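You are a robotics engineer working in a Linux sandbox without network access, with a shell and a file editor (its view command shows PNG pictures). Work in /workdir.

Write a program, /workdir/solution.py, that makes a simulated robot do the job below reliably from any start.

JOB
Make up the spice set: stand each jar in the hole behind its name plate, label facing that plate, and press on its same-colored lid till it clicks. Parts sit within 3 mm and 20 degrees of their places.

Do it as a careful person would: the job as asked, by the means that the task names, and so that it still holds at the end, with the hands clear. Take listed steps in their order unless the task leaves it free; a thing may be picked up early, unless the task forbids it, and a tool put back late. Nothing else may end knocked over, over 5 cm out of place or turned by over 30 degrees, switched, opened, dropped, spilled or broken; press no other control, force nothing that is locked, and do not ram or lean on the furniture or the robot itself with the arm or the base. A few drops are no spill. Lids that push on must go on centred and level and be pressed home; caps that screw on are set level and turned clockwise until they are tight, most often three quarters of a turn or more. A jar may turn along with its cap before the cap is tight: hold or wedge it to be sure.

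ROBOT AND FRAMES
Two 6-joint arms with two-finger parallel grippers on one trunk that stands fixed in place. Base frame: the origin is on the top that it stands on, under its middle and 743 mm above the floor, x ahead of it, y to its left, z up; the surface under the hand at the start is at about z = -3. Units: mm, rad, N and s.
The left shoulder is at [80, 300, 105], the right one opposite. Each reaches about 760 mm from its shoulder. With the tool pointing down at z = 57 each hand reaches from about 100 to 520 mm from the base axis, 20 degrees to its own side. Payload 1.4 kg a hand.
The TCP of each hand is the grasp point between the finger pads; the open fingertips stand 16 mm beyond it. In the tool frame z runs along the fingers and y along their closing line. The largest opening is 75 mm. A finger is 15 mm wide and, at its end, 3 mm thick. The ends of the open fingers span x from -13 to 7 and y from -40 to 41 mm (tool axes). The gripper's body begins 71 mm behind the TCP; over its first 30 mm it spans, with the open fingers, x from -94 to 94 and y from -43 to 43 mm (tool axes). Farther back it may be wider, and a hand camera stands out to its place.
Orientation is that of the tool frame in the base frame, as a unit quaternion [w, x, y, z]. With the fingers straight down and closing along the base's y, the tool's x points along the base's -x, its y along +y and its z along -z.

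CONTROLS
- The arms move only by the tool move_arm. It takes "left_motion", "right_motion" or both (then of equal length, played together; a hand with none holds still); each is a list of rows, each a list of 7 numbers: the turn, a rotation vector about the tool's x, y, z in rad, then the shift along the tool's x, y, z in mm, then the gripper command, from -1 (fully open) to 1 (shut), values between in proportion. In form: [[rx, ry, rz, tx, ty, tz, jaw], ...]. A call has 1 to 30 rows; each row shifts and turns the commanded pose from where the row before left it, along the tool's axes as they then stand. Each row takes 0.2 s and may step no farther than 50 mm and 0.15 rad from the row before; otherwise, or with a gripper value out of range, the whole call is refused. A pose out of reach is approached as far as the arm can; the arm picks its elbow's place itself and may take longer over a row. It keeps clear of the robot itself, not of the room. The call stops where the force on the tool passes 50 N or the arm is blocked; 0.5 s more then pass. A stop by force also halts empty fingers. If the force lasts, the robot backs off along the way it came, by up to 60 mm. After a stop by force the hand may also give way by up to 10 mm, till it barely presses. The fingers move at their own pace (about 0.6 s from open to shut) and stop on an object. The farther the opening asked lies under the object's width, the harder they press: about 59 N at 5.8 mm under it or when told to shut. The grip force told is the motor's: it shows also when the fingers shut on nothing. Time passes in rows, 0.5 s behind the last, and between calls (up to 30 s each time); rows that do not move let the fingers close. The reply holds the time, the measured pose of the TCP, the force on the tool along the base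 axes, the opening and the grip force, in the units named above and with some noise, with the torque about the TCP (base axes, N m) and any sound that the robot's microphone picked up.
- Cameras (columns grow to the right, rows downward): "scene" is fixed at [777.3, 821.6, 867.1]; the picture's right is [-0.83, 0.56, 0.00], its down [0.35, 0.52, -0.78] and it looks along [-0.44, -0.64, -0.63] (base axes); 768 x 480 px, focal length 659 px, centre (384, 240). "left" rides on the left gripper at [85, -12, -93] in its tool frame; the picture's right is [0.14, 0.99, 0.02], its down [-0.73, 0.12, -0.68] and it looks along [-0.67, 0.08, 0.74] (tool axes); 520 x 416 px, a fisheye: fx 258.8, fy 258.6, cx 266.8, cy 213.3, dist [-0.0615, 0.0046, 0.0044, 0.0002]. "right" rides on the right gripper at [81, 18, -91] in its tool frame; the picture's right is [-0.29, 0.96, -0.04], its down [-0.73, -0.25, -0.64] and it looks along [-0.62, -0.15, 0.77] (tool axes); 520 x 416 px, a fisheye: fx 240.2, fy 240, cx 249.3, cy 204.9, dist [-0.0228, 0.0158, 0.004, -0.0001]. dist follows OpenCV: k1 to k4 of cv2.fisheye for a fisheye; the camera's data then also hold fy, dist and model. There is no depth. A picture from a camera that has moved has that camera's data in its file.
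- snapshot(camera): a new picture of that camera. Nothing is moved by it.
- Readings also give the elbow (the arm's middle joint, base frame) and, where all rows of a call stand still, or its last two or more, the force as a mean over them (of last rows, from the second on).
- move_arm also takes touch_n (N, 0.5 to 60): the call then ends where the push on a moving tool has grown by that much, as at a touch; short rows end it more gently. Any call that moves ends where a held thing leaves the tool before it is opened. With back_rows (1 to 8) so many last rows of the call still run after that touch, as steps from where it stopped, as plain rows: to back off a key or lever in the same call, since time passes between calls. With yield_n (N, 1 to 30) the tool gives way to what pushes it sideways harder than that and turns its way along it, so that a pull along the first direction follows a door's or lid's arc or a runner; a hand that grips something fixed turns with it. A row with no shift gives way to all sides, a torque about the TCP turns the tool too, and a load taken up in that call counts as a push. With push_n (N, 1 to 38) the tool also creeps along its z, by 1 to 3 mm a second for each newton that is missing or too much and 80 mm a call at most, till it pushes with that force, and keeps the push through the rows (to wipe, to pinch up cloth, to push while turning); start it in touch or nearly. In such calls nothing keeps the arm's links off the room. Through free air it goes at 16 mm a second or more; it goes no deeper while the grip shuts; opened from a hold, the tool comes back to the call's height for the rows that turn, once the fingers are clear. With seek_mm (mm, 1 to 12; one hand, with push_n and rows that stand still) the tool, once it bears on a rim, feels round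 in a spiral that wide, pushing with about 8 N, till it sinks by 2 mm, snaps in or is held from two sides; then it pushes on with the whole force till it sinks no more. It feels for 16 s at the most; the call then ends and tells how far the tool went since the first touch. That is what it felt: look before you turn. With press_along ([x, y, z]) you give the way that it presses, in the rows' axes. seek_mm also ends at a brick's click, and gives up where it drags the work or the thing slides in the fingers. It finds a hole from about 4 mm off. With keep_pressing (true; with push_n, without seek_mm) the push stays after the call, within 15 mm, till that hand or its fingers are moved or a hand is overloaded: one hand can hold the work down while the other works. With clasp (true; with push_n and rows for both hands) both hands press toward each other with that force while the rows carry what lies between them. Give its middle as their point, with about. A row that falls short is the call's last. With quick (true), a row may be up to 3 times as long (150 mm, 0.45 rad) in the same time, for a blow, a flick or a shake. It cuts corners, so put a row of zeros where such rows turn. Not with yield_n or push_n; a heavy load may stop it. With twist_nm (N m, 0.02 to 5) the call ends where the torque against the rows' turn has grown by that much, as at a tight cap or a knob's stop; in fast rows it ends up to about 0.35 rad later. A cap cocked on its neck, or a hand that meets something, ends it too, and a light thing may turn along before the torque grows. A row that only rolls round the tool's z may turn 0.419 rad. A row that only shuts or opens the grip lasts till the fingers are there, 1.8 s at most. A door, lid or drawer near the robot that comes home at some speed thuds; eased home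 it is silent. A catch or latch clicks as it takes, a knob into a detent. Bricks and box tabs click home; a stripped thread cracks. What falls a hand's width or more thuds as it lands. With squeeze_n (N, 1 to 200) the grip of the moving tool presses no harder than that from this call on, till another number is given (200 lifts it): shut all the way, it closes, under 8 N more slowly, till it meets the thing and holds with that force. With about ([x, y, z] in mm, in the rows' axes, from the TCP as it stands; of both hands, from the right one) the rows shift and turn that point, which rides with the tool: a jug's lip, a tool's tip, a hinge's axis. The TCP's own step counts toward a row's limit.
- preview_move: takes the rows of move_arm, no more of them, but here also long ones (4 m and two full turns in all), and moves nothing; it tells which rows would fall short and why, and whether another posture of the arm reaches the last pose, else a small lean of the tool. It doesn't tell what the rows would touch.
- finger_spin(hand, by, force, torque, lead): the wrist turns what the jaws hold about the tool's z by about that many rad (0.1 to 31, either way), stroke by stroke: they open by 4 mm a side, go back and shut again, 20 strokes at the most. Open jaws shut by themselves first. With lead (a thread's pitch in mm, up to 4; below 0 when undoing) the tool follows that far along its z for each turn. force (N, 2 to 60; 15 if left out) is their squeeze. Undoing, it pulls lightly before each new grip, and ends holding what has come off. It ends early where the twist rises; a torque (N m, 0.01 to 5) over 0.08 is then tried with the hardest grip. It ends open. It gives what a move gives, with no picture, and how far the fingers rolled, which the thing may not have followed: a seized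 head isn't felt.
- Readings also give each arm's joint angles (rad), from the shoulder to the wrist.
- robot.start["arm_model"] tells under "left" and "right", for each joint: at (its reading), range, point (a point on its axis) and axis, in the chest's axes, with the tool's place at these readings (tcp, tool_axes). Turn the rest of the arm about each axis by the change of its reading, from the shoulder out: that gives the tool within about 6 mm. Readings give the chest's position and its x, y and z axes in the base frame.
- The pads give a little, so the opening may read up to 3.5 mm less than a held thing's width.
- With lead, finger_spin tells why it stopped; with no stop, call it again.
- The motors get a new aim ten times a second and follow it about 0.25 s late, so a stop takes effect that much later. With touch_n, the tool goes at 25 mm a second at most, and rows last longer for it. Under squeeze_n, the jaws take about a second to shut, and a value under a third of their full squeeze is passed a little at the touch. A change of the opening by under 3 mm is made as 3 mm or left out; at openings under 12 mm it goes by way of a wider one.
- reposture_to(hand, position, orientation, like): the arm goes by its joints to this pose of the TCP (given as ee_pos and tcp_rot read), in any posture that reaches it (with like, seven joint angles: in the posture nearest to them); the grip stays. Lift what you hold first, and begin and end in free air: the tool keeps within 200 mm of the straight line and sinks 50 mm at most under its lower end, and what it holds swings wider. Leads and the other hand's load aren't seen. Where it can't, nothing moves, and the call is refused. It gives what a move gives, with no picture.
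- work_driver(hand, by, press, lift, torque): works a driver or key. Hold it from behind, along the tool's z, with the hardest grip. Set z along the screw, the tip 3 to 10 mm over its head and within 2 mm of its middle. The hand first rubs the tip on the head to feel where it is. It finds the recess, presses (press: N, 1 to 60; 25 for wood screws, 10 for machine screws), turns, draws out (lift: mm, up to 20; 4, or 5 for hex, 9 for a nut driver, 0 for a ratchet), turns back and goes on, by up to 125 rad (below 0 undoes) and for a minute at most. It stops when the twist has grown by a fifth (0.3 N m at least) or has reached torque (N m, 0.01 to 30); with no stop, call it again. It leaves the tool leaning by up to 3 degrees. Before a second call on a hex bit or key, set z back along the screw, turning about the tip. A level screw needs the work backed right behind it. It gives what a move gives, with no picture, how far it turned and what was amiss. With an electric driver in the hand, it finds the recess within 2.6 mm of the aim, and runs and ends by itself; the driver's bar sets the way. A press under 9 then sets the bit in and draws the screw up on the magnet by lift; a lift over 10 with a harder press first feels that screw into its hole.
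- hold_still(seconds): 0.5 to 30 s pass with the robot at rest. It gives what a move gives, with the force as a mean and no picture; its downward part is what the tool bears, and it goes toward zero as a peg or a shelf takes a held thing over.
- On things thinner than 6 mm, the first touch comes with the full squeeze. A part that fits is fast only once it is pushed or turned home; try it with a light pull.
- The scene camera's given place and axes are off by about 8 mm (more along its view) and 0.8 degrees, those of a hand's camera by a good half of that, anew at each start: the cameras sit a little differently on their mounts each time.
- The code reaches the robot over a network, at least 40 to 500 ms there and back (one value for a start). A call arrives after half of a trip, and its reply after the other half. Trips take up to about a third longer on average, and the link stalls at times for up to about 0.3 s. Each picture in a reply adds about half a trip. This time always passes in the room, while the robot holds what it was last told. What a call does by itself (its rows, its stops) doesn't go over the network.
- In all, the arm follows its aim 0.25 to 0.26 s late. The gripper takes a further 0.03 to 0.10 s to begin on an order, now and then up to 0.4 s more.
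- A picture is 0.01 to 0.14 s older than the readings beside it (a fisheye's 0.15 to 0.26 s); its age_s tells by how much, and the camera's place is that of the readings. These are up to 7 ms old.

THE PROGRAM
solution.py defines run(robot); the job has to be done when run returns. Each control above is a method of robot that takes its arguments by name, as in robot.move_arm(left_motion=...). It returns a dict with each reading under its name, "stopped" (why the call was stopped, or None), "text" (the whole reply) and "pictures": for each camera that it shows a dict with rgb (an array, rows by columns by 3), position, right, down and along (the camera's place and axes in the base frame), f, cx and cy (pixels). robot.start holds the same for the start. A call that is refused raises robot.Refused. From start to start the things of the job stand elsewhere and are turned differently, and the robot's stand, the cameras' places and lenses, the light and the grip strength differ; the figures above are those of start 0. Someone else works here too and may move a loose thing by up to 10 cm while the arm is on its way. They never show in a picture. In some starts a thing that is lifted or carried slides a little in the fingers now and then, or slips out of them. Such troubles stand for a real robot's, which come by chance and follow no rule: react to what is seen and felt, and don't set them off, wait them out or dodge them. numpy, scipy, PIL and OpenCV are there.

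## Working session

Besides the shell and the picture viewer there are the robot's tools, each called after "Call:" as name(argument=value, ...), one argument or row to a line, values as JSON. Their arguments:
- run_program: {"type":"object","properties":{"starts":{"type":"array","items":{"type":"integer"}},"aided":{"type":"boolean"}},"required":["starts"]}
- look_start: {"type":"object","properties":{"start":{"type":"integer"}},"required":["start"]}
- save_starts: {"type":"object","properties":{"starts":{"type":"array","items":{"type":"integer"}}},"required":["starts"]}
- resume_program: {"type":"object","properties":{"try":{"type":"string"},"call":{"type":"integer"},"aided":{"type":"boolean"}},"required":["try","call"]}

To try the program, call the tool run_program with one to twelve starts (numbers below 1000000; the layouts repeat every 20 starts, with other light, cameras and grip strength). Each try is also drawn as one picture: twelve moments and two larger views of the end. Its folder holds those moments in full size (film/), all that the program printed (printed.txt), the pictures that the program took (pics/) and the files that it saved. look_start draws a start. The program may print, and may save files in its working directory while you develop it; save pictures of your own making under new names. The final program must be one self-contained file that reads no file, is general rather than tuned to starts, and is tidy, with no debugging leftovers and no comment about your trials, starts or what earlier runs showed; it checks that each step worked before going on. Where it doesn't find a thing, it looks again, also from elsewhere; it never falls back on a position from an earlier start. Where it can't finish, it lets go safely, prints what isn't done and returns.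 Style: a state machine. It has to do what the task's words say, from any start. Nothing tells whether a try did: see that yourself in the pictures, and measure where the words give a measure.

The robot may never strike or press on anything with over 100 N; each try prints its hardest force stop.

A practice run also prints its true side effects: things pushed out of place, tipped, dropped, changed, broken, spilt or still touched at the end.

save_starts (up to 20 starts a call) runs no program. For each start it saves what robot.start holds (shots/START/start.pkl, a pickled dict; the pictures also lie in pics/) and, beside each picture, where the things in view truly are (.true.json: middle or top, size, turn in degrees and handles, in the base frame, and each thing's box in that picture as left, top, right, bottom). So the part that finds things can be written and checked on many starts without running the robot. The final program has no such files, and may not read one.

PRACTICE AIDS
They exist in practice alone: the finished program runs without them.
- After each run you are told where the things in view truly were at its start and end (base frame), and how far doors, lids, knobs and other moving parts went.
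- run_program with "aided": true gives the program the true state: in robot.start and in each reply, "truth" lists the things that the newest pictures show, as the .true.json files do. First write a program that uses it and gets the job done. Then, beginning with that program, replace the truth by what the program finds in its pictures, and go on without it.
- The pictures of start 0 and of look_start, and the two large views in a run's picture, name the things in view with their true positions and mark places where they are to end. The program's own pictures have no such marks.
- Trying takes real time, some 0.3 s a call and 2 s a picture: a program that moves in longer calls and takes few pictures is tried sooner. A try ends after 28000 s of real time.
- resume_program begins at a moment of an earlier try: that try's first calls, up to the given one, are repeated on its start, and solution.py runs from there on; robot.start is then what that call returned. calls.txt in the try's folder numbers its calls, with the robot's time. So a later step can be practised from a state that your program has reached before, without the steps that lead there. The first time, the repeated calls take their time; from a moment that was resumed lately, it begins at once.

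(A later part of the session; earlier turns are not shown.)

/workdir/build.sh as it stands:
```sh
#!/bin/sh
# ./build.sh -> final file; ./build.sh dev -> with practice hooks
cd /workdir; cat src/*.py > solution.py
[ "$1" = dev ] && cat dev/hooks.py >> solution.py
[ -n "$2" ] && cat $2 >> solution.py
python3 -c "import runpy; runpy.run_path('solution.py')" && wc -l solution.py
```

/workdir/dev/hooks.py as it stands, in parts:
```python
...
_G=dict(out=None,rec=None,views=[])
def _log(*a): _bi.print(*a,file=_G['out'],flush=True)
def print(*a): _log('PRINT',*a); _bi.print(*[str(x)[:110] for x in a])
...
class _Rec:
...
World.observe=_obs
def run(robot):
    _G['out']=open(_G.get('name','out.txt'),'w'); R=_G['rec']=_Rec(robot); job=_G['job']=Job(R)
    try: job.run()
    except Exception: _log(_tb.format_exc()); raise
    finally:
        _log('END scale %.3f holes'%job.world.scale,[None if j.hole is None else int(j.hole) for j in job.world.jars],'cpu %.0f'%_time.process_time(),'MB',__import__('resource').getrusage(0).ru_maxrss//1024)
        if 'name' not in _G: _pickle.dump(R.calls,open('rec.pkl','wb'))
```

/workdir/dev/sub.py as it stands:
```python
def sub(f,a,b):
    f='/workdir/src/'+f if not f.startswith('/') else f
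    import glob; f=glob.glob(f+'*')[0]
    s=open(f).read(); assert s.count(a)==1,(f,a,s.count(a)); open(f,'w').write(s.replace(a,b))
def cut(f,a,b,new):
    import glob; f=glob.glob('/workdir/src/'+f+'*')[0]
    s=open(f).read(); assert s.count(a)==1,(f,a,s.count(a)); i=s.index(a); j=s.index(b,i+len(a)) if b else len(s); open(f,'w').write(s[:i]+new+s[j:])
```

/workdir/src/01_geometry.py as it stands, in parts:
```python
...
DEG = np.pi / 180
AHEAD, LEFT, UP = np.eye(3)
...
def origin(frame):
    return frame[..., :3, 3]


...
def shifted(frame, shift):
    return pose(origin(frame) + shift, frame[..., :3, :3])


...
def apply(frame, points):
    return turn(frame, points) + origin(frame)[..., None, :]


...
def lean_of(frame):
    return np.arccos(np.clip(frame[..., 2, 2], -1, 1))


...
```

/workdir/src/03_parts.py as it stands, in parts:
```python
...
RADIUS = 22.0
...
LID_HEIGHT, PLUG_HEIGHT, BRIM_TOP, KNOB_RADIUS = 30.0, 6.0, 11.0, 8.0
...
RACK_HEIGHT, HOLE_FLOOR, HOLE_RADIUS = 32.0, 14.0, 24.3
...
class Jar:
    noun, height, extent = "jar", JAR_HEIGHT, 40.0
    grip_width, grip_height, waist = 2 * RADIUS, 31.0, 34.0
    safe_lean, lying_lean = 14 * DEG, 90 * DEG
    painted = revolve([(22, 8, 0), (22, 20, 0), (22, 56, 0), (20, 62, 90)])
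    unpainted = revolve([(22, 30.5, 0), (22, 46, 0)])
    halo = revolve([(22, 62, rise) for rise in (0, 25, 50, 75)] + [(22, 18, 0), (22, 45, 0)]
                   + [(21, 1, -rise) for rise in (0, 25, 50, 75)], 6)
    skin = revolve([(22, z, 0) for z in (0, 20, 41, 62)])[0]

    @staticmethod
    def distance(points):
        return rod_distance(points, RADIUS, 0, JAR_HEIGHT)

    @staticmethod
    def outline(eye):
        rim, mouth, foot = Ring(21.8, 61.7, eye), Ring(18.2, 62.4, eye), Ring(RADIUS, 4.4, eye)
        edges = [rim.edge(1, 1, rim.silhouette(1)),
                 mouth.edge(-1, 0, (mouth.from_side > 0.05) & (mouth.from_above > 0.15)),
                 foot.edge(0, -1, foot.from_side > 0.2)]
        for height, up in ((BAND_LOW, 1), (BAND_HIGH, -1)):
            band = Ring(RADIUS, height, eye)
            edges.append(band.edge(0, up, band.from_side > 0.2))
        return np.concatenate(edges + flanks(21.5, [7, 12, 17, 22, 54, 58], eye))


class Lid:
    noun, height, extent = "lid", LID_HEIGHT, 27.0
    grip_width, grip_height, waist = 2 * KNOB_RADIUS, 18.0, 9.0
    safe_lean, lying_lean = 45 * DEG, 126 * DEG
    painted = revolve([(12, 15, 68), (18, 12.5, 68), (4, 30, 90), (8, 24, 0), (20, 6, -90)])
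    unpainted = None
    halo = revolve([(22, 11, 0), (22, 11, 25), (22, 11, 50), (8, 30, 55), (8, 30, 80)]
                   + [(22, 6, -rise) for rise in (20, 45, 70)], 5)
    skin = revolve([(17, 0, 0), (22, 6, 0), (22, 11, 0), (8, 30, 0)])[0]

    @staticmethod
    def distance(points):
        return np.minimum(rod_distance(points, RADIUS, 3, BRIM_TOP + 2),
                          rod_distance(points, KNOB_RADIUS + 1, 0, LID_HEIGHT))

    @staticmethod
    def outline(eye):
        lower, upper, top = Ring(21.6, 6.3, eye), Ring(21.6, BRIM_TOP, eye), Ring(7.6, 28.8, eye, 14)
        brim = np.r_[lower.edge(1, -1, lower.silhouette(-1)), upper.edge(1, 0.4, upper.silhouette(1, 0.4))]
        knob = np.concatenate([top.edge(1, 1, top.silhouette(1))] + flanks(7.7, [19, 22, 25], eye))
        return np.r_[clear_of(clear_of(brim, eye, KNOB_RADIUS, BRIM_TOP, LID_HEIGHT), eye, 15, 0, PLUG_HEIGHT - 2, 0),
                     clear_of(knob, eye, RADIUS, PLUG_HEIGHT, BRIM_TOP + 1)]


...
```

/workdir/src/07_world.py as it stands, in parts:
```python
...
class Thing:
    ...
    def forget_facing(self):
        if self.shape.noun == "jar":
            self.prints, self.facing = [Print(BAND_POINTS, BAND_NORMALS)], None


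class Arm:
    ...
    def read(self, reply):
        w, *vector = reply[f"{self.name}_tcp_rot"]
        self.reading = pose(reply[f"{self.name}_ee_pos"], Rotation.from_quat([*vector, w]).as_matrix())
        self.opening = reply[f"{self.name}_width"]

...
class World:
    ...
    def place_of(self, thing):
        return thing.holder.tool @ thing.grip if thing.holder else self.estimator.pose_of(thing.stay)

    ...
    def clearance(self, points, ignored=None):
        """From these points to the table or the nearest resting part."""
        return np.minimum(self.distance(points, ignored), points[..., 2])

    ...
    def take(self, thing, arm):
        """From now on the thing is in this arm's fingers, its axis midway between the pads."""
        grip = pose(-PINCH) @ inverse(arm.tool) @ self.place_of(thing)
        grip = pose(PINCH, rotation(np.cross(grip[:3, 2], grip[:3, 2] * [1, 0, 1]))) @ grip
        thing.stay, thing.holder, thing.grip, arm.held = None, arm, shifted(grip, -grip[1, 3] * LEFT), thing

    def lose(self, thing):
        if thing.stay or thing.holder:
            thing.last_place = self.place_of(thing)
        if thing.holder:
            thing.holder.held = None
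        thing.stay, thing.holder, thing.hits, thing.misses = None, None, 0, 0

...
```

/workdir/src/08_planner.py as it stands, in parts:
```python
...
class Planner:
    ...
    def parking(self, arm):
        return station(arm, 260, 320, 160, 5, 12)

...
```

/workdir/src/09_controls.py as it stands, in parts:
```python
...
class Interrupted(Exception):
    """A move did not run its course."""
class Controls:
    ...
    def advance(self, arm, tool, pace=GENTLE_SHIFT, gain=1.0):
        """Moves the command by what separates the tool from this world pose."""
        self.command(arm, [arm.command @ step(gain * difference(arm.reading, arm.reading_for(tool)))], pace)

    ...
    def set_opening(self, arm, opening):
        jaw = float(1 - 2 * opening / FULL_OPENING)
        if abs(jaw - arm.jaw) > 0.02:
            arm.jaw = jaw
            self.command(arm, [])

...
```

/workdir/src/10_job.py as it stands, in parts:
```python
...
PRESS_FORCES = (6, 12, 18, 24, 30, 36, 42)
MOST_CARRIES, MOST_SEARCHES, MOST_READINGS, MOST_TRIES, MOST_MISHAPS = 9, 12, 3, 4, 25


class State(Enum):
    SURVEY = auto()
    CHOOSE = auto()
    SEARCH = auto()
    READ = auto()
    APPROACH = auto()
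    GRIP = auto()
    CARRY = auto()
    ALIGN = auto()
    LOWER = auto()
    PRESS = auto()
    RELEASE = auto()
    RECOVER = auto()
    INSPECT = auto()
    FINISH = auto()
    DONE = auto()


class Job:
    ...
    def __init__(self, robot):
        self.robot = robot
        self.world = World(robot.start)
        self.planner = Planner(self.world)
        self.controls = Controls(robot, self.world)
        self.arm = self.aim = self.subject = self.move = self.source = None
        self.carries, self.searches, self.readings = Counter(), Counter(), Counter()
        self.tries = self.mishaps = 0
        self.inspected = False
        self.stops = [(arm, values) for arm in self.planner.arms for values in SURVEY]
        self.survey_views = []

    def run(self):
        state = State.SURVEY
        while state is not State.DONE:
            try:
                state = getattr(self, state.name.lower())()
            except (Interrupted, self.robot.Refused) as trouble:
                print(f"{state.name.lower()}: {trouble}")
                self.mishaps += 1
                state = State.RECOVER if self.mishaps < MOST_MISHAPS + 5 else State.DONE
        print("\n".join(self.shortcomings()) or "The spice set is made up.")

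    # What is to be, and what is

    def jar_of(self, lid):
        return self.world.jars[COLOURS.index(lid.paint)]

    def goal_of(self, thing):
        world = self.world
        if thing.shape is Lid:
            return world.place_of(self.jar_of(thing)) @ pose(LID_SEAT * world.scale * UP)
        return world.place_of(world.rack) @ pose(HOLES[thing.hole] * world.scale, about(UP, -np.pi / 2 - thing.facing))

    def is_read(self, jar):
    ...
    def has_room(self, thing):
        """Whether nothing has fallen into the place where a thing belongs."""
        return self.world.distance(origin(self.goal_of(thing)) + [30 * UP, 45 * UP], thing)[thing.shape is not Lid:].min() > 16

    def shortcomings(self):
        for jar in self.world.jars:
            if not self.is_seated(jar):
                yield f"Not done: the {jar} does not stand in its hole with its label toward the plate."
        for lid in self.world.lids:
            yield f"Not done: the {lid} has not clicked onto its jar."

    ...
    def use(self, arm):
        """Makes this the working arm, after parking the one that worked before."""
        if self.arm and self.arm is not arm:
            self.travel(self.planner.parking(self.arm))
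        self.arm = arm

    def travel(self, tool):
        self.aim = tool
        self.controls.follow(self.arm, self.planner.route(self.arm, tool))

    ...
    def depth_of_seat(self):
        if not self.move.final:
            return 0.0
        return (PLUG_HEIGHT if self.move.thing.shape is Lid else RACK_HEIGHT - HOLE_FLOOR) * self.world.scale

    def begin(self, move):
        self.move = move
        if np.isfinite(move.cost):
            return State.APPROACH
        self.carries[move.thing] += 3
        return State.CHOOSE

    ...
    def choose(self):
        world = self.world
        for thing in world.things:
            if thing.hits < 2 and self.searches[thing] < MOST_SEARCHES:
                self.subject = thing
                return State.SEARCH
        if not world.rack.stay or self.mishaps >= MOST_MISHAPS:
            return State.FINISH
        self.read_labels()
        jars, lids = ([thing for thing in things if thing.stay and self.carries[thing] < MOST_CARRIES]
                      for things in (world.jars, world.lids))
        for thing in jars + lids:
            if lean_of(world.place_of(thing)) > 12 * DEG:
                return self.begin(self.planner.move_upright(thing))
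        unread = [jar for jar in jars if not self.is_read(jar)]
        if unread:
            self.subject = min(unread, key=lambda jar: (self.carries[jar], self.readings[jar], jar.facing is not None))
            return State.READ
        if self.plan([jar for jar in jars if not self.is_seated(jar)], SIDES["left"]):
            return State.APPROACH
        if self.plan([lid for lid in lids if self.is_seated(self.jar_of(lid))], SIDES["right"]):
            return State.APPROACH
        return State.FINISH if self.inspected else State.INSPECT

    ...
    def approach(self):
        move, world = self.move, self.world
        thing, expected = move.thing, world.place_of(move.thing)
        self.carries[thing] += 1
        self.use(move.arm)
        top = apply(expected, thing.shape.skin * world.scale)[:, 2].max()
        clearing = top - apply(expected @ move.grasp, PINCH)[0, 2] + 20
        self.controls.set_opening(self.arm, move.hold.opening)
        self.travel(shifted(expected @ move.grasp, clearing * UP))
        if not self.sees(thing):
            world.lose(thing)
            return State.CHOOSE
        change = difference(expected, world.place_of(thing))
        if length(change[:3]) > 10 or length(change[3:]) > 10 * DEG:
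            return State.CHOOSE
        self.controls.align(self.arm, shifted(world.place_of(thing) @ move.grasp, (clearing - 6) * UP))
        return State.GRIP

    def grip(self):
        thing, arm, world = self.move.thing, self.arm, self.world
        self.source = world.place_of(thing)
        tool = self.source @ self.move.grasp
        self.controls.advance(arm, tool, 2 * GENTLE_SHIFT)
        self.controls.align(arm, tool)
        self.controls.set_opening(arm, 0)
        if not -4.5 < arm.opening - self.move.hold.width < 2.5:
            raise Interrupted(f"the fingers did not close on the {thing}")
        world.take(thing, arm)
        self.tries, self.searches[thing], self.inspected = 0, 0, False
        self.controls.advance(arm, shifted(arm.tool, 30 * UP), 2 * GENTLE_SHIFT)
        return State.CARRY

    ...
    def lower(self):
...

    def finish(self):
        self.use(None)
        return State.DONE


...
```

```bash
cd /workdir && python3 - <<'E'
exec(open('dev/sub.py').read())
sub('03','''    grip_width, grip_height, waist = 2 * RADIUS, 31.0, 34.0
''','''    grip_width, grip_height, waist = 2 * RADIUS, 31.0, 34.0
    seat_depth = RACK_HEIGHT - HOLE_FLOOR
''')
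sub('03','''    grip_width, grip_height, waist = 2 * KNOB_RADIUS, 18.0, 9.0
''','''    grip_width, grip_height, waist = 2 * KNOB_RADIUS, 18.0, 9.0
    seat_depth = PLUG_HEIGHT
''')
sub('10','''MOST_CARRIES, MOST_SEARCHES, MOST_READINGS, MOST_TRIES, MOST_MISHAPS = 9, 12, 3, 4, 25
''','''MOST_CARRIES, MOST_SEARCHES, MOST_READINGS, MOST_TRIES = 9, 12, 3, 4
MOST_MISHAPS, MISHAPS_TO_LET_GO = 25, 30
FALLEN_LEAN = 12 * DEG
''')
sub('10','''    FINISH = auto()
''','''    LET_GO = auto()
    FINISH = auto()
''')
sub('10','''        self.arm = self.aim = self.subject = self.move = self.source = None
''','''        self.arm = self.planner.arms[0]
        self.aim = self.arm.tool
        self.subject = self.move = self.source = None
''')
cut('10','''            except (Interrupted, self.robot.Refused) as trouble:''','''        print("\\n".join''','''            except Exception as trouble:
                print(f"{state.name.lower()}: {trouble}")
                state = self.after_mishap()
''')
sub('10','''    # What is to be, and what is
''','''    def after_mishap(self):
        """Whatever has gone wrong, the load is made safe first."""
        self.mishaps += 1
        if self.mishaps < MISHAPS_TO_LET_GO:
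            return State.RECOVER
        return State.LET_GO if self.mishaps == MISHAPS_TO_LET_GO else State.DONE

    # What is to be, and what is
''')
cut('10','''        return self.world.distance(origin(self.goal_of(thing)) + [30''','''
    def shortcomings''','''        above_seat = apply(self.goal_of(thing), (thing.shape.seat_depth * self.world.scale + 22) * UP)
        return self.world.distance(above_seat, thing).min() > 18
''')
cut('10','''        if not self.move.final:
            return 0.0
''','''
    def begin''','''        return self.move.thing.shape.seat_depth * self.world.scale if self.move.final else 0.0
''')
sub('10','''        if self.arm and self.arm is not arm:''','''        if self.arm is not arm:''')
sub('10','''        world = self.world
        for thing in world.things:
            if thing.hits < 2 and''','''        world = self.world
        if self.mishaps >= MOST_MISHAPS:
            return State.FINISH
        for thing in world.things:
            if thing.hits < 2 and''')
sub('10','''        if not world.rack.stay or self.mishaps >= MOST_MISHAPS:''','''        if not world.rack.stay:''')
sub('10','''> 12 * DEG:
                return self.begin''','''> FALLEN_LEAN:
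                return self.begin''')
sub('10','''            raise Interrupted(f"the fingers did not close on the {thing}")
        world.take(thing, arm)
''','''            world.lose(thing)
            raise Interrupted(f"the fingers did not close on the {thing}")
        world.take(thing, arm)
        if lean_of(self.source) > FALLEN_LEAN:
            thing.forget_facing()
''')
sub('10','''        self.tries, self.searches[thing], self.inspected = 0, 0, False
''','''        self.tries = self.searches[thing] = 0
        self.inspected = self.controls.clicked = False
''')
cut('10','''    def finish(self):''','''

def run(robot)''','''    def let_go(self):
        """As a last resort, lowers the load onto whatever is beneath it and opens the fingers."""
        arm, world = self.arm, self.world
        if arm.held:
            skin = apply(world.place_of(arm.held), arm.held.shape.skin * world.scale)
            drop = np.argmax(world.clearance(skin - np.arange(400)[:, None, None] * UP).min(1) < 1)
            self.controls.advance(arm, shifted(arm.tool, -drop * UP))
            world.lose(arm.held)
            self.controls.set_opening(arm, self.move.hold.opening)
        return State.FINISH

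    def finish(self):
        self.travel(self.planner.parking(self.arm))
        return State.DONE
''')
E
cat > dev/drop.py <<'E'

# practice-only: opens the fingers during some carries, to exercise the recovery
_get=_Rec.__getattr__
def _dropper(s,n):
    real=_get(s,n)
    if n!='move_arm': return real
    def call(**k):
        job=_G['job']; arm=job.arm; D=s.__dict__
        if 'rng' not in D:
            s.rng=np.random.default_rng(int(abs(sum(s.start['left_ee_pos']))*10)+_SEED); s.todo={'jar':sorted(s.rng.integers(0,230,_NJ)),'lid':sorted(s.rng.integers(0,200,_NL))}; s.rows=Counter()
        (key,rows),=k.items()
        if arm.held and _G.get('state') in('carry','align'):
            kind=arm.held.shape.noun; before=s.rows[kind]; s.rows[kind]+=len(rows)
            if s.todo[kind] and s.todo[kind][0]<s.rows[kind]:
                i=max(s.todo[kind].pop(0)-before,0); jaw=1-2*min(arm.opening+12,75)/75
                _log('DROP',arm.held,'in',_G['state'],'row',i,'of',len(rows))
                rep=dict(real(**{key:rows[:i]+[r[:6]+[jaw] for r in rows[i:i+2]]+[[0]*6+[jaw]]*3+[[0]*6+[1]]*2}))
                rep['stopped']='the held thing left the tool'; return rep
        return real(**k)
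    return call
_Rec.__getattr__=_dropper
_SEED,_NJ,_NL=0,1,2
E
sed -i 's/t=_time.process_time(); _log(.STATE./_G["state"]=name; &/' dev/hooks.py; grep -n "state\"\]" dev/hooks.py | cut -c1-80; ./build.sh dev dev/drop.py; grep -A14 "STATE carry" runs/014_start12/out.txt | sed -n '1,16p;150,166p' | cut -c1-150
```

```text
28:        _G["state"]=name; t=_time.process_time(); _log('STATE',name,'#%d t%.0
2098 solution.py
STATE carry #41 t94 
    #42 r 27 rows t101 [489.7 -70.7 101.8] F [1 -0 0] w 44.2 
STATE align #42 t101 
  LOOK #43 right n=3 HELD pink jar seen d[2.8 -0.1 2.8][-0.2 -1.6 0.3] err[0.2 0.3 0.7] lean 2/1
    #44 r 4 rows t103 [491.6 -68.1 85.8] F [-1 -1 -2] w 44.2 
    #45 r 3 rows t105 [491.6 -67.4 78.4] F [2 1 -0] w 44.2 
    #46 r 3 rows t106 [492.1 -67.4 79.4] F [1 1 -2] w 44.2 
    #47 r 3 rows t108 [491.4 -67.4 79.7] F [0 1 -1] w 44.2 
    #48 r 3 rows t109 [491.2 -67.1 84.9] F [1 0 -1] w 44.2 
  MISS align pink jar [-0.1 0.2 26.5] lean 0.3
STATE lower #48 t109 
    #49 r 6 rows t111 [491.2 -67.3 68.4] F [2 1 -0] w 44.2 
    #50 r 5 rows t113 [492.6 -67.4 59.6] F [2 2 0] w 44.2 
  MISS lower pink jar [1.3 0.0 1.2] lean 0.2
STATE release #50 t113 
--
    #236 r 3 rows t502 [414.8 -87.0 109.7] F [-2 -2 -3] w 17.4 
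  MISS align black lid [0.2 0.3 12.3] lean 0.2
STATE lower #236 t502 
    #237 r 6 rows t504 [414.8 -86.8 98.1] F [1 1 3] w 17.4 
  MISS lower black lid [0.4 0.5 0.8] lean 0.5
STATE press #237 t504 
    #238 r 6 rows t506 [414.1 -86.8 97.3] F [-1 -1 3] w 17.4 
    #239 r 6 rows t508 [414.3 -87.4 96.2] F [-1 -0 10] w 17.4 
    #240 r 6 rows t510 [413.0 -87.4 94.6] F [1 0 16] w 17.4  heard: snap
    #241 r 9 rows t513 [413.7 -86.6 97.5] F [-2 -1 -1] w 17.4 
--
STATE carry #250 t532 
    #251 r 22 rows t538 [314.3 -15.2 135.8] F [-1 -0 -0] w 17.4 
STATE align #251 t538 
  LOOK #252 right n=7 HELD green lid seen d[-0.3 0.1 -0.5][0.0 0.0 0.0] err[0.6 0.4 0.3] lean 0/0
    #253 r 5 rows t541 [315.1 -14.6 115.9] F [-0 -0 -0] w 17.4 
    #254 r 3 rows t542 [314.4 -15.2 109.0] F [1 0 0] w 17.4 
```

Call:
run_program(
  starts=[11,16,1,20,22,23,24,25,26,27],
  aided=true,
)

```text
start 11: the program ran to its end; ended at 847 s after 426 calls; force stops 0; side effects: none; picture: runs/015_start11/film.png
truly, at the start (base frame, mm): wooden spice rack middle [386.0, -27.0, 13.0], turned -108.0 degrees; basil jar middle [460.0, 225.0, 28.0], turned 3.0 degrees; chili jar middle [280.0, 371.0, 28.0], turned -123.0 degrees; curry jar middle [416.0, 321.0, 28.0], turned -78.0 degrees; sage jar middle [267.0, 200.0, 28.0], turned -102.0 degrees; clove jar middle [415.0, 157.0, 28.0], turned -70.0 degrees; mace jar middle [340.0, 188.0, 28.0], turned -91.0 degrees; green jar lid middle [170.0, -240.0, 12.0], turned 56.0 degrees; red jar lid middle [427.0, -249.0, 12.0], turned -52.0 degrees; yellow jar lid middle [334.0, -183.0, 12.0], turned 149.0 degrees; blue jar lid middle [157.0, -306.0, 12.0], turned 96.0 degrees; black jar lid middle [146.0, -6.0, 12.0],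 turned 57.0 degrees; pink jar lid middle [357.0, -256.0, 12.0], turned 89.0 degrees; red peg light middle [458.0, 464.0, 22.0], turned 131.0 degrees; red peg light middle [432.0, 495.0, 22.0], turned 131.0 degrees; red peg light middle [491.0, 492.0, 22.0], turned 131.0 degrees
truly, at the end (base frame, mm): wooden spice rack middle [386.0, -27.0, 13.0], turned -108.0 degrees; basil jar middle [467.0, 31.0, 43.0], turned -109.0 degrees; chili jar middle [442.0, -46.0, 43.0], turned -108.0 degrees; curry jar middle [416.0, -122.0, 43.0], turned -108.0 degrees; sage jar middle [377.0, 61.0, 43.0], turned -108.0 degrees; clove jar middle [354.0, -17.0, 43.0], turned -107.0 degrees; mace jar middle [328.0, -94.0, 43.0], turned -108.0 degrees; green jar lid middle [467.0, 31.0, 85.0], turned 26.0 degrees; red jar lid middle [442.0, -46.0, 85.0], turned 4.0 degrees; yellow jar lid middle [416.0, -122.0, 85.0], turned 69.0 degrees; blue jar lid middle [377.0, 61.0, 85.0], turned -37.0 degrees; black jar lid middle [354.0, -17.0, 85.0], turned -55.0 degrees; pink jar lid middle [328.0, -94.0, 85.0], turned 93.0 degrees; tall mug middle [165.0, 506.0, 51.0], turned -118.0 degrees; red peg light middle [432.0, 495.0, 22.0], turned 131.0 degrees; yellow peg light middle [405.0, 526.0, 22.0], turned 131.0 degrees
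align: the held thing left the tool
carry: the held thing left the tool
The blue lid slipped out of the fingers.
carry: the held thing left the tool
The black lid slipped out of the fingers.
The spice set is made up.

start 16: the program ran to its end; ended at 1199 s after 528 calls; force stops 0; side effects: none; picture: runs/015_start16/film.png
truly, at the start (base frame, mm): wooden spice rack middle [468.0, 4.0, 14.0], turned -87.0 degrees; basil jar middle [487.0, 188.0, 29.0], turned -72.0 degrees; chili jar middle [362.0, 419.0, 29.0], turned 37.0 degrees; curry jar middle [388.0, 304.0, 29.0], turned -118.0 degrees; sage jar middle [304.0, 122.0, 29.0], turned -106.0 degrees; clove jar middle [367.0, 189.0, 29.0], turned -47.0 degrees; mace jar middle [239.0, 254.0, 29.0], turned -40.0 degrees; green jar lid middle [214.0, -123.0, 12.0], turned 100.0 degrees; red jar lid middle [466.0, -274.0, 12.0], turned 122.0 degrees; yellow jar lid middle [276.0, -51.0, 12.0], turned 69.0 degrees; blue jar lid middle [378.0, -339.0, 12.0], turned -134.0 degrees; black jar lid middle [227.0, -188.0, 12.0], turned 100.0 degrees; pink jar lid middle [333.0, -214.0, 12.0], turned 141.0 degrees; kraft paper roll middle [216.0, 477.0, 122.0], turned 127.0 degrees; tall plastic beaker middle [655.0, -247.0, 57.0], turned -170.0 degrees; polka dot tree ornament middle [547.0, 514.0, 75.0], turned 56.0 degrees
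truly, at the end (base frame, mm): wooden spice rack middle [468.0, 4.0, 14.0], turned -87.0 degrees; basil jar middle [519.0, 85.0, 43.0], turned -88.0 degrees; chili jar middle [419.0, 286.0, 20.0], turned 0.0 degrees; curry jar middle [528.0, -72.0, 43.0], turned -87.0 degrees; sage jar middle [430.0, 80.0, 43.0], turned -88.0 degrees; clove jar middle [433.0, 2.0, 43.0], turned -88.0 degrees; mace jar middle [439.0, -76.0, 43.0], turned -83.0 degrees; green jar lid middle [519.0, 85.0, 84.0], turned 104.0 degrees; red jar lid middle [472.0, -271.0, 12.0], turned 130.0 degrees; yellow jar lid middle [528.0, -72.0, 84.0], turned -169.0 degrees; blue jar lid middle [430.0, 80.0, 84.0], turned -135.0 degrees; black jar lid middle [433.0, 2.0, 84.0], turned 159.0 degrees; pink jar lid middle [439.0, -76.0, 84.0], turned 57.0 degrees; kraft paper roll middle [216.0, 477.0, 122.0], turned 127.0 degrees; white bulb middle [331.0, 578.0, 27.0], turned 33.0 degrees; polka dot tree ornament middle [547.0, 514.0, 75.0], turned 56.0 degrees
carry: the held thing left the tool
The red jar slipped out of the fingers.
grip: the arm fell short
recover: the arm fell short
grip: the arm fell short
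recover: the arm fell short
grip: the arm fell short
recover: the arm fell short
grip: the arm fell short
recover: the arm fell short
grip: the arm fell short
recover: the arm fell short
grip: the arm fell short
recover: the arm fell short
grip: the arm fell short
recover: the arm fell short
carry: the held thing left the tool
The yellow lid slipped out of the fingers.
carry: the held thing left the tool
The yellow lid slipped out of the fingers.
Not done: the red jar does not stand in its hole with its label toward the plate.
Not done: the red lid has no

start 1: the program ran to its end; ended at 934 s after 470 calls; force stops 0; side effects: none; picture: runs/015_start1/film.png
truly, at the start (base frame, mm): wooden spice rack middle [349.0, 12.0, 14.0], turned -98.0 degrees; basil jar middle [504.0, 173.0, 29.0], turned -98.0 degrees; chili jar middle [260.0, 321.0, 29.0], turned -101.0 degrees; curry jar middle [573.0, 349.0, 29.0], turned -78.0 degrees; sage jar middle [300.0, 216.0, 29.0], turned -115.0 degrees; clove jar middle [537.0, 66.0, 29.0], turned -98.0 degrees; mace jar middle [442.0, 220.0, 29.0], turned -103.0 degrees; green jar lid middle [191.0, -106.0, 13.0], turned 86.0 degrees; red jar lid middle [460.0, -173.0, 13.0], turned 30.0 degrees; yellow jar lid middle [368.0, -159.0, 13.0], turned 83.0 degrees; blue jar lid middle [153.0, -268.0, 13.0], turned 104.0 degrees; black jar lid middle [210.0, 6.0, 13.0], turned 95.0 degrees; pink jar lid middle [388.0, -232.0, 13.0], turned 96.0 degrees; white bulb middle [379.0, 569.0, 27.0], turned 29.0 degrees; tall mug middle [670.0, 167.0, 53.0], turned 94.0 degrees; yellow peg light middle [324.0, 590.0, 22.0], turned 29.0 degrees
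truly, at the end (base frame, mm): wooden spice rack middle [349.0, 12.0, 14.0], turned -98.0 degrees; basil jar middle [416.0, 79.0, 43.0], turned -98.0 degrees; chili jar middle [404.0, 6.0, 43.0], turned -99.0 degrees; curry jar middle [394.0, -71.0, 43.0], turned -98.0 degrees; sage jar middle [329.0, 93.0, 43.0], turned -98.0 degrees; clove jar middle [317.0, 17.0, 43.0], turned -98.0 degrees; mace jar middle [307.0, -58.0, 43.0], turned -101.0 degrees; green jar lid middle [416.0, 79.0, 82.0], turned -17.0 degrees; red jar lid middle [404.0, 6.0, 82.0], turned 142.0 degrees; yellow jar lid middle [394.0, -71.0, 82.0], turned -48.0 degrees; blue jar lid middle [329.0, 93.0, 82.0], turned -134.0 degrees; black jar lid middle [317.0, 17.0, 82.0], turned 166.0 degrees; pink jar lid middle [307.0, -58.0, 82.0], turned -170.0 degrees; white bulb middle [379.0, 569.0, 27.0], turned 29.0 degrees; yellow peg light middle [324.0, 590.0, 22.0], turned 29.0 degrees; yellow peg light middle [357.0, 608.0, 22.0], turned 29.0 degrees
carry: unsupported operand type(s) for -: 'float' and 'NoneType'
carry: the held thing left the tool
The yellow jar slipped out of the fingers.
approach: the arm fell short
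recover: the arm fell short
align: the held thing left the tool
approach: the arm fell short
carry: the rows must be a list of 1 to 30 entries
The spice set is made up.

start 20: the program ran to its end; ended at 739 s after 390 calls; force stops 0; side effects: none; picture: runs/015_start20/film.png
truly, at the start (base frame, mm): wooden spice rack middle [362.0, -37.0, 12.0], turned 75.0 degrees; basil jar middle [535.0, 55.0, 26.0], turned -65.0 degrees; chili jar middle [410.0, 218.0, 26.0], turned 179.0 degrees; curry jar middle [510.0, 204.0, 26.0], turned 160.0 degrees; sage jar middle [188.0, 37.0, 26.0], turned -150.0 degrees; clove jar middle [437.0, 155.0, 26.0], turned 35.0 degrees; mace jar middle [217.0, 180.0, 26.0], turned -109.0 degrees; green jar lid middle [308.0, -275.0, 11.0], turned 55.0 degrees; red jar lid middle [387.0, -364.0, 11.0], turned 113.0 degrees; yellow jar lid middle [401.0, -228.0, 11.0], turned 93.0 degrees; blue jar lid middle [207.0, -275.0, 11.0], turned 18.0 degrees; black jar lid middle [196.0, -197.0, 11.0], turned 68.0 degrees; pink jar lid middle [461.0, -308.0, 11.0], turned 90.0 degrees; white bulb middle [398.0, 428.0, 29.0], turned 27.0 degrees; yellow peg light middle [339.0, 452.0, 23.0], turned 27.0 degrees; yellow peg light middle [376.0, 471.0, 23.0], turned 27.0 degrees
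truly, at the end (base frame, mm): wooden spice rack middle [362.0, -37.0, 12.0], turned 75.0 degrees; basil jar middle [295.0, -90.0, 39.0], turned 74.0 degrees; chili jar middle [313.0, -23.0, 39.0], turned 75.0 degrees; curry jar middle [332.0, 46.0, 39.0], turned 76.0 degrees; sage jar middle [373.0, -112.0, 39.0], turned 76.0 degrees; clove jar middle [391.0, -46.0, 39.0], turned 75.0 degrees; mace jar middle [409.0, 23.0, 39.0], turned 75.0 degrees; green jar lid middle [295.0, -90.0, 75.0], turned 24.0 degrees; red jar lid middle [313.0, -23.0, 75.0], turned -150.0 degrees; yellow jar lid middle [332.0, 46.0, 75.0], turned 128.0 degrees; blue jar lid middle [373.0, -112.0, 75.0], turned 50.0 degrees; black jar lid middle [391.0, -46.0, 75.0], turned -177.0 degrees; pink jar lid middle [409.0, 23.0, 75.0], turned 125.0 degrees; yellow peg light middle [339.0, 452.0, 23.0], turned 27.0 degrees; white bulb middle [398.0, 428.0, 29.0], turned 27.0 degrees; yellow peg light middle [376.0, 471.0, 23.0], turned 27.0 degrees
carry: the held thing left the tool
The black jar slipped out of the fingers.
carry: the held thing left the tool
The black lid slipped out of the fingers.
carry: the held thing left the tool
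The blue lid slipped out of the fingers.
The spice set is made up.

start 22: the program ran to its end; ended at 1443 s after 627 calls; force stops 2, the hardest at 65 N; side effects: none; picture: runs/015_start22/film.png
truly, at the start (base frame, mm): wooden spice rack middle [500.0, -24.0, 14.0], turned 21.0 degrees; basil jar middle [377.0, 247.0, 30.0], turned 16.0 degrees; chili jar middle [288.0, 223.0, 30.0], turned -87.0 degrees; curry jar middle [468.0, 252.0, 30.0], turned -115.0 degrees; sage jar middle [158.0, 41.0, 30.0], turned 67.0 degrees; clove jar middle [298.0, 98.0, 30.0], turned 69.0 degrees; mace jar middle [188.0, 194.0, 30.0], turned -82.0 degrees; green jar lid middle [242.0, -285.0, 13.0], turned 105.0 degrees; red jar lid middle [532.0, -333.0, 13.0], turned 123.0 degrees; yellow jar lid middle [400.0, -199.0, 13.0], turned 134.0 degrees; blue jar lid middle [387.0, -386.0, 13.0], turned 90.0 degrees; black jar lid middle [340.0, -92.0, 13.0], turned 117.0 degrees; pink jar lid middle [410.0, -265.0, 13.0], turned 60.0 degrees; kraft paper roll middle [472.0, 474.0, 122.0], turned 151.0 degrees; red peg light middle [258.0, 440.0, 24.0], turned 159.0 degrees; red peg light middle [274.0, 482.0, 24.0], turned 159.0 degrees
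truly, at the end (base frame, mm): wooden spice rack middle [500.0, -24.0, 14.0], turned 21.0 degrees; basil jar middle [401.0, 0.0, 45.0], turned 21.0 degrees; chili jar middle [477.0, 30.0, 45.0], turned 20.0 degrees; curry jar middle [555.0, 61.0, 45.0], turned 20.0 degrees; sage jar middle [438.0, -86.0, 45.0], turned 21.0 degrees; clove jar middle [513.0, -58.0, 45.0], turned 22.0 degrees; mace jar middle [590.0, -27.0, 45.0], turned 27.0 degrees; green jar lid middle [401.0, 0.0, 87.0], turned 50.0 degrees; red jar lid middle [477.0, 30.0, 87.0], turned 109.0 degrees; yellow jar lid middle [555.0, 61.0, 87.0], turned 140.0 degrees; blue jar lid middle [438.0, -86.0, 87.0], turned -172.0 degrees; black jar lid middle [513.0, -58.0, 89.0], turned -169.0 degrees; pink jar lid middle [590.0, -27.0, 87.0], turned 153.0 degrees; red peg light middle [258.0, 440.0, 24.0], turned 159.0 degrees; red peg light middle [217.0, 456.0, 24.0], turned 159.0 degrees; red peg light middle [274.0, 482.0, 24.0], turned 159.0 degrees
carry: the held thing left the tool
The blue jar slipped out of the fingers.
align: the held thing left the tool
The black lid slipped out of the fingers.
align: the held thing left the tool
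The blue lid slipped out of the fingers.
approach: the arm fell short
approach: the arm fell short
recover: the arm fell short
recover: the arm fell short
approach: the arm fell short
approach: the arm fell short
recover: stopped in row 1 (right hand): the force on the tool passed its limit at 65 N (the readings are from 
approach: the arm fell short
approach: the arm fell short
recover: the arm fell short
approach: the arm fell short
approach: stopped in row 1 (right hand): the force on the tool passed its limit at 50 N (the readings are from
Not done: the black lid has not clicked onto its jar.

start 23: the program ran to its end; ended at 542 s after 277 calls; force stops 0; side effects: none; picture: runs/015_start23/film.png
truly, at the start (base frame, mm): wooden spice rack middle [339.0, 80.0, 10.0], turned -100.0 degrees; basil jar middle [516.0, 237.0, 26.0], turned -108.0 degrees; chili jar middle [327.0, 456.0, 26.0], turned -43.0 degrees; curry jar middle [428.0, 329.0, 26.0], turned -102.0 degrees; sage jar middle [333.0, 245.0, 26.0], turned -93.0 degrees; clove jar middle [404.0, 232.0, 26.0], turned 3.0 degrees; mace jar middle [252.0, 319.0, 26.0], turned -87.0 degrees; green jar lid middle [191.0, -177.0, 9.0], turned 100.0 degrees; red jar lid middle [469.0, -242.0, 9.0], turned -154.0 degrees; yellow jar lid middle [475.0, -81.0, 9.0], turned 73.0 degrees; blue jar lid middle [281.0, -268.0, 9.0], turned 100.0 degrees; black jar lid middle [157.0, 16.0, 9.0], turned 121.0 degrees; pink jar lid middle [363.0, -196.0, 9.0], turned 69.0 degrees; stoneware mixing bowl middle [295.0, -574.0, 201.0], turned 25.0 degrees; black canister middle [524.0, -587.0, 212.0], turned 91.0 degrees; yellow peg light middle [385.0, 621.0, 21.0], turned 72.0 degrees
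truly, at the end (base frame, mm): wooden spice rack middle [340.0, 80.0, 10.0], turned -100.0 degrees; basil jar middle [411.0, 149.0, 41.0], turned -100.0 degrees; chili jar middle [381.0, 276.0, 17.0], turned -54.0 degrees; curry jar middle [383.0, -8.0, 41.0], turned -100.0 degrees; sage jar middle [320.0, 165.0, 41.0], turned -100.0 degrees; clove jar middle [305.0, 86.0, 41.0], turned -101.0 degrees; mace jar middle [292.0, 7.0, 41.0], turned -99.0 degrees; green jar lid middle [411.0, 149.0, 82.0], turned -132.0 degrees; red jar lid middle [469.0, -242.0, 9.0], turned -154.0 degrees; yellow jar lid middle [383.0, -8.0, 82.0], turned 75.0 degrees; blue jar lid middle [320.0, 165.0, 82.0], turned -157.0 degrees; black jar lid middle [305.0, 86.0, 82.0], turned -173.0 degrees; pink jar lid middle [292.0, 7.0, 82.0], turned 60.0 degrees; stoneware mixing bowl middle [295.0, -574.0, 201.0], turned 25.0 degrees; red peg light middle [342.0, 635.0, 21.0], turned 72.0 degrees; yellow peg light middle [385.0, 621.0, 21.0], turned 72.0 degrees
carry: the held thing left the tool
The red jar slipped out of the fingers.
carry: the held thing left the tool
The pink lid slipped out of the fingers.
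Not done: the red jar does not stand in its hole with its label toward the plate.
Not done: the red lid has no

start 24: the program ran to its end; ended at 1043 s after 476 calls; force stops 0; side effects: none; picture: runs/015_start24/film.png
truly, at the start (base frame, mm): wooden spice rack middle [459.0, 53.0, 14.0], turned 26.0 degrees; basil jar middle [366.0, 300.0, 28.0], turned -58.0 degrees; chili jar middle [186.0, 373.0, 28.0], turned -79.0 degrees; curry jar middle [458.0, 297.0, 28.0], turned 7.0 degrees; sage jar middle [259.0, 219.0, 28.0], turned -117.0 degrees; clove jar middle [405.0, 209.0, 28.0], turned -76.0 degrees; mace jar middle [153.0, 240.0, 28.0], turned -106.0 degrees; green jar lid middle [233.0, -236.0, 13.0], turned 94.0 degrees; red jar lid middle [474.0, -278.0, 13.0], turned 100.0 degrees; yellow jar lid middle [469.0, -137.0, 13.0], turned 87.0 degrees; blue jar lid middle [239.0, -315.0, 13.0], turned 80.0 degrees; black jar lid middle [307.0, -163.0, 13.0], turned 82.0 degrees; pink jar lid middle [408.0, -224.0, 13.0], turned 107.0 degrees; kraft paper roll middle [644.0, 404.0, 123.0], turned 139.0 degrees; utensil pot middle [665.0, -342.0, 73.0], turned 120.0 degrees; yellow peg light middle [360.0, 613.0, 22.0], turned 92.0 degrees
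truly, at the end (base frame, mm): wooden spice rack middle [459.0, 53.0, 14.0], turned 26.0 degrees; basil jar middle [368.0, 69.0, 42.0], turned 26.0 degrees; chili jar middle [435.0, 102.0, 42.0], turned 25.0 degrees; curry jar middle [504.0, 134.0, 42.0], turned 26.0 degrees; sage jar middle [406.0, -8.0, 42.0], turned 26.0 degrees; clove jar middle [474.0, 24.0, 42.0], turned 26.0 degrees; mace jar middle [541.0, 56.0, 42.0], turned 26.0 degrees; green jar lid middle [368.0, 69.0, 80.0], turned 7.0 degrees; red jar lid middle [435.0, 102.0, 80.0], turned -72.0 degrees; yellow jar lid middle [504.0, 134.0, 80.0], turned 155.0 degrees; blue jar lid middle [406.0, -8.0, 80.0], turned -141.0 degrees; black jar lid middle [474.0, 24.0, 80.0], turned 74.0 degrees; pink jar lid middle [541.0, 56.0, 80.0], turned 29.0 degrees; stoneware mixing bowl middle [442.0, -629.0, 205.0], turned 80.0 degrees; kraft paper roll middle [644.0, 404.0, 123.0], turned 139.0 degrees; utensil pot middle [665.0, -342.0, 73.0], turned 120.0 degrees
carry: the held thing left the tool
The blue jar slipped out of the fingers.
grip: the arm fell short
recover: the arm fell short
grip: the arm fell short
recover: the arm fell short
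carry: the held thing left the tool
The red lid slipped out of the fingers.
carry: the held thing left the tool
The red lid slipped out of the fingers.
The spice set is made up.

start 25: the program ran to its end; ended at 739 s after 371 calls; force stops 0; side effects: none; picture: runs/015_start25/film.png
truly, at the start (base frame, mm): wooden spice rack middle [335.0, -121.0, 14.0], turned -83.0 degrees; basil jar middle [460.0, 79.0, 28.0], turned -91.0 degrees; chili jar middle [270.0, 261.0, 28.0], turned -126.0 degrees; curry jar middle [436.0, 230.0, 28.0], turned -41.0 degrees; sage jar middle [241.0, 87.0, 28.0], turned -52.0 degrees; clove jar middle [489.0, 21.0, 28.0], turned -58.0 degrees; mace jar middle [129.0, 59.0, 28.0], turned -76.0 degrees; green jar lid middle [229.0, -293.0, 13.0], turned 8.0 degrees; red jar lid middle [500.0, -324.0, 13.0], turned 116.0 degrees; yellow jar lid middle [539.0, -117.0, 13.0], turned 113.0 degrees; blue jar lid middle [214.0, -380.0, 13.0], turned 68.0 degrees; black jar lid middle [214.0, -203.0, 13.0], turned 109.0 degrees; pink jar lid middle [389.0, -302.0, 13.0], turned 68.0 degrees; red peg light middle [330.0, 374.0, 26.0], turned 126.0 degrees; red peg light middle [366.0, 400.0, 26.0], turned 126.0 degrees; yellow peg light middle [403.0, 427.0, 26.0], turned 126.0 degrees
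truly, at the end (base frame, mm): wooden spice rack middle [335.0, -121.0, 14.0], turned -83.0 degrees; basil jar middle [379.0, -44.0, 41.0], turned -84.0 degrees; chili jar middle [386.0, -114.0, 41.0], turned -84.0 degrees; curry jar middle [395.0, -186.0, 41.0], turned -85.0 degrees; sage jar middle [296.0, -55.0, 41.0], turned -83.0 degrees; clove jar middle [305.0, -123.0, 41.0], turned -86.0 degrees; mace jar middle [312.0, -194.0, 41.0], turned -82.0 degrees; green jar lid middle [379.0, -44.0, 78.0], turned 114.0 degrees; red jar lid middle [386.0, -114.0, 78.0], turned -151.0 degrees; yellow jar lid middle [395.0, -186.0, 78.0], turned 31.0 degrees; blue jar lid middle [296.0, -55.0, 78.0], turned 125.0 degrees; black jar lid middle [305.0, -123.0, 78.0], turned -95.0 degrees; pink jar lid middle [312.0, -194.0, 78.0], turned -52.0 degrees; red peg light middle [330.0, 374.0, 26.0], turned 126.0 degrees; red peg light middle [305.0, 409.0, 26.0], turned 126.0 degrees; yellow peg light middle [280.0, 443.0, 26.0], turned 126.0 degrees
carry: the held thing left the tool
The red jar slipped out of the fingers.
align: the held thing left the tool
carry: the held thing left the tool
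The blue lid slipped out of the fingers.
The spice set is made up.

start 26: the program ran to its end; ended at 864 s after 375 calls; force stops 0; side effects: none; picture: runs/015_start26/film.png
truly, at the start (base frame, mm): wooden spice rack middle [340.0, -53.0, 7.0], turned -17.0 degrees; basil jar middle [513.0, 179.0, 22.0], turned -58.0 degrees; chili jar middle [227.0, 195.0, 22.0], turned -63.0 degrees; curry jar middle [354.0, 316.0, 22.0], turned 155.0 degrees; sage jar middle [303.0, 147.0, 22.0], turned -96.0 degrees; clove jar middle [538.0, -9.0, 22.0], turned 119.0 degrees; mace jar middle [427.0, 198.0, 22.0], turned -109.0 degrees; green jar lid middle [283.0, -270.0, 6.0], turned 79.0 degrees; red jar lid middle [380.0, -390.0, 6.0], turned 93.0 degrees; yellow jar lid middle [423.0, -219.0, 6.0], turned 37.0 degrees; blue jar lid middle [285.0, -374.0, 6.0], turned 89.0 degrees; black jar lid middle [207.0, -205.0, 6.0], turned 14.0 degrees; pink jar lid middle [440.0, -323.0, 6.0], turned -73.0 degrees; yellow peg light middle [412.0, 492.0, 14.0], turned 87.0 degrees; red peg light middle [373.0, 495.0, 14.0], turned 87.0 degrees; red peg light middle [334.0, 497.0, 14.0], turned 87.0 degrees
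truly, at the end (base frame, mm): wooden spice rack middle [340.0, -53.0, 7.0], turned -17.0 degrees; basil jar middle [281.0, 21.0, 36.0], turned -17.0 degrees; chili jar middle [357.0, 0.0, 36.0], turned -16.0 degrees; curry jar middle [431.0, -21.0, 36.0], turned -18.0 degrees; sage jar middle [257.0, -64.0, 36.0], turned -17.0 degrees; clove jar middle [331.0, -85.0, 36.0], turned -17.0 degrees; mace jar middle [405.0, -106.0, 36.0], turned -17.0 degrees; green jar lid middle [281.0, 21.0, 76.0], turned 149.0 degrees; red jar lid middle [357.0, 0.0, 76.0], turned 67.0 degrees; yellow jar lid middle [431.0, -21.0, 76.0], turned 131.0 degrees; blue jar lid middle [257.0, -64.0, 76.0], turned 25.0 degrees; black jar lid middle [331.0, -85.0, 76.0], turned -23.0 degrees; pink jar lid middle [405.0, -106.0, 76.0], turned 22.0 degrees; red peg light middle [334.0, 497.0, 14.0], turned 87.0 degrees; red peg light middle [373.0, 495.0, 14.0], turned 87.0 degrees; red peg light middle [336.0, 534.0, 14.0], turned 87.0 degrees
carry: the held thing left the tool
The pink jar slipped out of the fingers.
carry: stopped in row 11 (left hand): the held thing left the tool; the commanded pose is now the measured one
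The red jar slipped out of the fingers.
carry: the held thing left the tool
The red lid slipped out of the fingers.
carry: the held thing left the tool
The blue lid slipped out of the fingers.
The spice set is made up.

start 27: the program ran to its end; ended at 1426 s after 648 calls; force stops 0; side effects: none; picture: runs/015_start27/film.png
truly, at the start (base frame, mm): wooden spice rack middle [253.0, -69.0, 5.0], turned 5.0 degrees; basil jar middle [480.0, 103.0, 19.0], turned -77.0 degrees; chili jar middle [146.0, 124.0, 19.0], turned 115.0 degrees; curry jar middle [410.0, 284.0, 19.0], turned -42.0 degrees; sage jar middle [233.0, 82.0, 19.0], turned -102.0 degrees; clove jar middle [361.0, 95.0, 19.0], turned -62.0 degrees; mace jar middle [372.0, 195.0, 19.0], turned -107.0 degrees; green jar lid middle [243.0, -249.0, 4.0], turned 117.0 degrees; red jar lid middle [425.0, -381.0, 4.0], turned -106.0 degrees; yellow jar lid middle [482.0, -110.0, 4.0], turned -45.0 degrees; blue jar lid middle [349.0, -401.0, 4.0], turned -49.0 degrees; black jar lid middle [377.0, -232.0, 4.0], turned 28.0 degrees; pink jar lid middle [492.0, -239.0, 4.0], turned 119.0 degrees; red peg light middle [360.0, 442.0, 14.0], turned 142.0 degrees; red peg light middle [385.0, 473.0, 14.0], turned 142.0 degrees; red peg light middle [330.0, 465.0, 14.0], turned 142.0 degrees
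truly, at the end (base frame, mm): wooden spice rack middle [253.0, -67.0, 5.0], turned 5.0 degrees; basil jar middle [292.0, 195.0, 19.0], turned 106.0 degrees; chili jar middle [249.0, -16.0, 32.0], turned 7.0 degrees; curry jar middle [319.0, -11.0, 32.0], turned 5.0 degrees; sage jar middle [184.0, -105.0, 32.0], turned 3.0 degrees; clove jar middle [255.0, -99.0, 32.0], turned 4.0 degrees; mace jar middle [326.0, -93.0, 32.0], turned 4.0 degrees; green jar lid middle [292.0, 195.0, 57.0], turned -119.0 degrees; red jar lid middle [249.0, -16.0, 68.0], turned 155.0 degrees; yellow jar lid middle [319.0, -11.0, 68.0], turned 9.0 degrees; blue jar lid middle [184.0, -105.0, 70.0], turned -124.0 degrees; black jar lid middle [255.0, -99.0, 68.0], turned 34.0 degrees; pink jar lid middle [326.0, -93.0, 68.0], turned 10.0 degrees; red peg light middle [360.0, 442.0, 14.0], turned 142.0 degrees; red peg light middle [330.0, 465.0, 14.0], turned 142.0 degrees; yellow peg light middle [301.0, 489.0, 14.0], turned 142.0 degrees
carry: the held thing left the tool
The yellow jar slipped out of the fingers.
align: the held thing left the tool
The green lid slipped out of the fingers.
align: the held thing left the tool
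The blue lid slipped out of the fingers.
Not done: the green jar does not stand in its hole with its label toward the plate.
Not done: the green lid ha
```

```bash
cd /workdir && cat > dev/tr.sh <<'E'
#!/bin/sh
# dev/tr.sh RUN PATTERN N [SKIP] : log lines (without move rows) after a match
grep -v "^    #\|^  MISS\|STATE choose\|n=[0-9]* $" runs/$1/out.txt | grep -m1 -A$3 "$2" | tail -n +${4:-1} | cut -c1-190
E
chmod +x dev/tr.sh; echo 16; dev/tr.sh 015_start16 DROP 14; grep -m1 -B12 -A8 "grip: the arm fell" runs/015_start16/out.txt | cut -c1-170; echo 23; dev/tr.sh 015_start23 DROP 16
```

```text
16
DROP red jar in carry row 18 of 30
PRINT carry: the held thing left the tool
STATE recover #54 t135 
PRINT The red jar slipped out of the fingers.
STATE search #57 t140 red jar
  LOOK #60 left n=5 FOUND red jar [379 438 26]err[-2.5 -2.8 2.2] lean 91/90
STATE search #60 t146 red jar
  PLAN red jar left from [381 440 22] lean 90>90 tilt 10>10 az 48 to [425 255 23] az 90 STAGE cost 17.5 cpu 5.1
STATE approach #62 t150 
STATE grip #68 t167 
STATE carry #72 t175 
STATE align #73 t180 
  LOOK #74 left n=3 HELD red jar seen d[0.1 -0.1 -0.1][0.0 0.4 0.2] err[0.3 -0.4 -0.9] lean 90/91
STATE lower #76 t185 
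STATE release #77 t187 
    #85 l 2 rows t209 [379.7 205.5 112.9] F [1 -1 1] w 63.0 
    #86 l 30 rows t216 [375.1 248.4 138.9] F [1 0 -0] w 63.0 
    #87 l 17 rows t220 [425.2 301.7 79.1] F [-0 -0 1] w 63.0 
  LOOK #88 left n=6 
    #89 l 3 rows t223 [426.7 302.2 72.6] F [-1 -0 -0] w 63.0 
    #90 l 3 rows t224 [426.0 302.0 69.5] F [0 0 1] w 63.0 
STATE grip #90 t224 
    #91 l 6 rows t226 [426.0 302.7 40.3] F [0 0 1] w 62.9 
    #92 l 3 rows t228 [426.0 302.6 40.0] F [-1 0 7] w 62.8 
    #93 l 3 rows t229 [425.8 303.0 40.2] F [-0 1 7] w 62.8 
    #94 l 3 rows t231 [425.8 302.8 40.0] F [-2 -0 8] w 62.8 
    #95 l 3 rows t232 [425.9 302.7 39.8] F [-4 -0 10] w 62.7 
PRINT grip: the arm fell short
STATE recover #95 t232 
    #96 l 2 rows t233 [425.9 302.7 39.8] F [-3 -1 10] w 62.7 
    #97 l 2 rows t235 [424.8 302.5 41.0] F [-5 1 10] w 74.3 
    #98 l 12 rows t238 [426.5 300.6 110.0] F [0 1 -0] w 74.7 
PRINT recover: the arm fell short
STATE recover #98 t238 
    #99 l 2 rows t239 [426.5 300.6 110.0] F [1 -0 -0] w 74.7 
    #100 l 5 rows t241 [426.4 300.0 139.4] F [-0 -0 0] w 74.7 
23
DROP red jar in carry row 9 of 24
PRINT carry: the held thing left the tool
STATE recover #58 t120 
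PRINT The red jar slipped out of the fingers.
STATE search #61 t123 red jar
  LOOK #64 left n=7 FOUND red jar [409 297 29]err[1.7 2.3 3.6] lean 92/90
STATE search #64 t131 red jar
  PLAN green jar left from [516 237 -0] lean 0>0 tilt 10>10 az -10 to [411 148 14] az -2 final cost 5.1 cpu 0.2
STATE approach #67 t140 
STATE grip #73 t168 
STATE carry #77 t174 
STATE align #78 t178 
  LOOK #79 left n=6 HELD green jar seen d[0.8 -0.4 -0.7][-0.1 -0.5 0.0] err[-0.3 -0.6 0.1] lean 0/1
STATE lower #81 t181 
STATE release #83 t184 
  PLAN pink jar left from [253 318 0] lean 0>0 tilt 10>10 az 30 to [292 8 15] az 17 final cost 5.1 cpu 0.2
STATE approach #86 t188 
```

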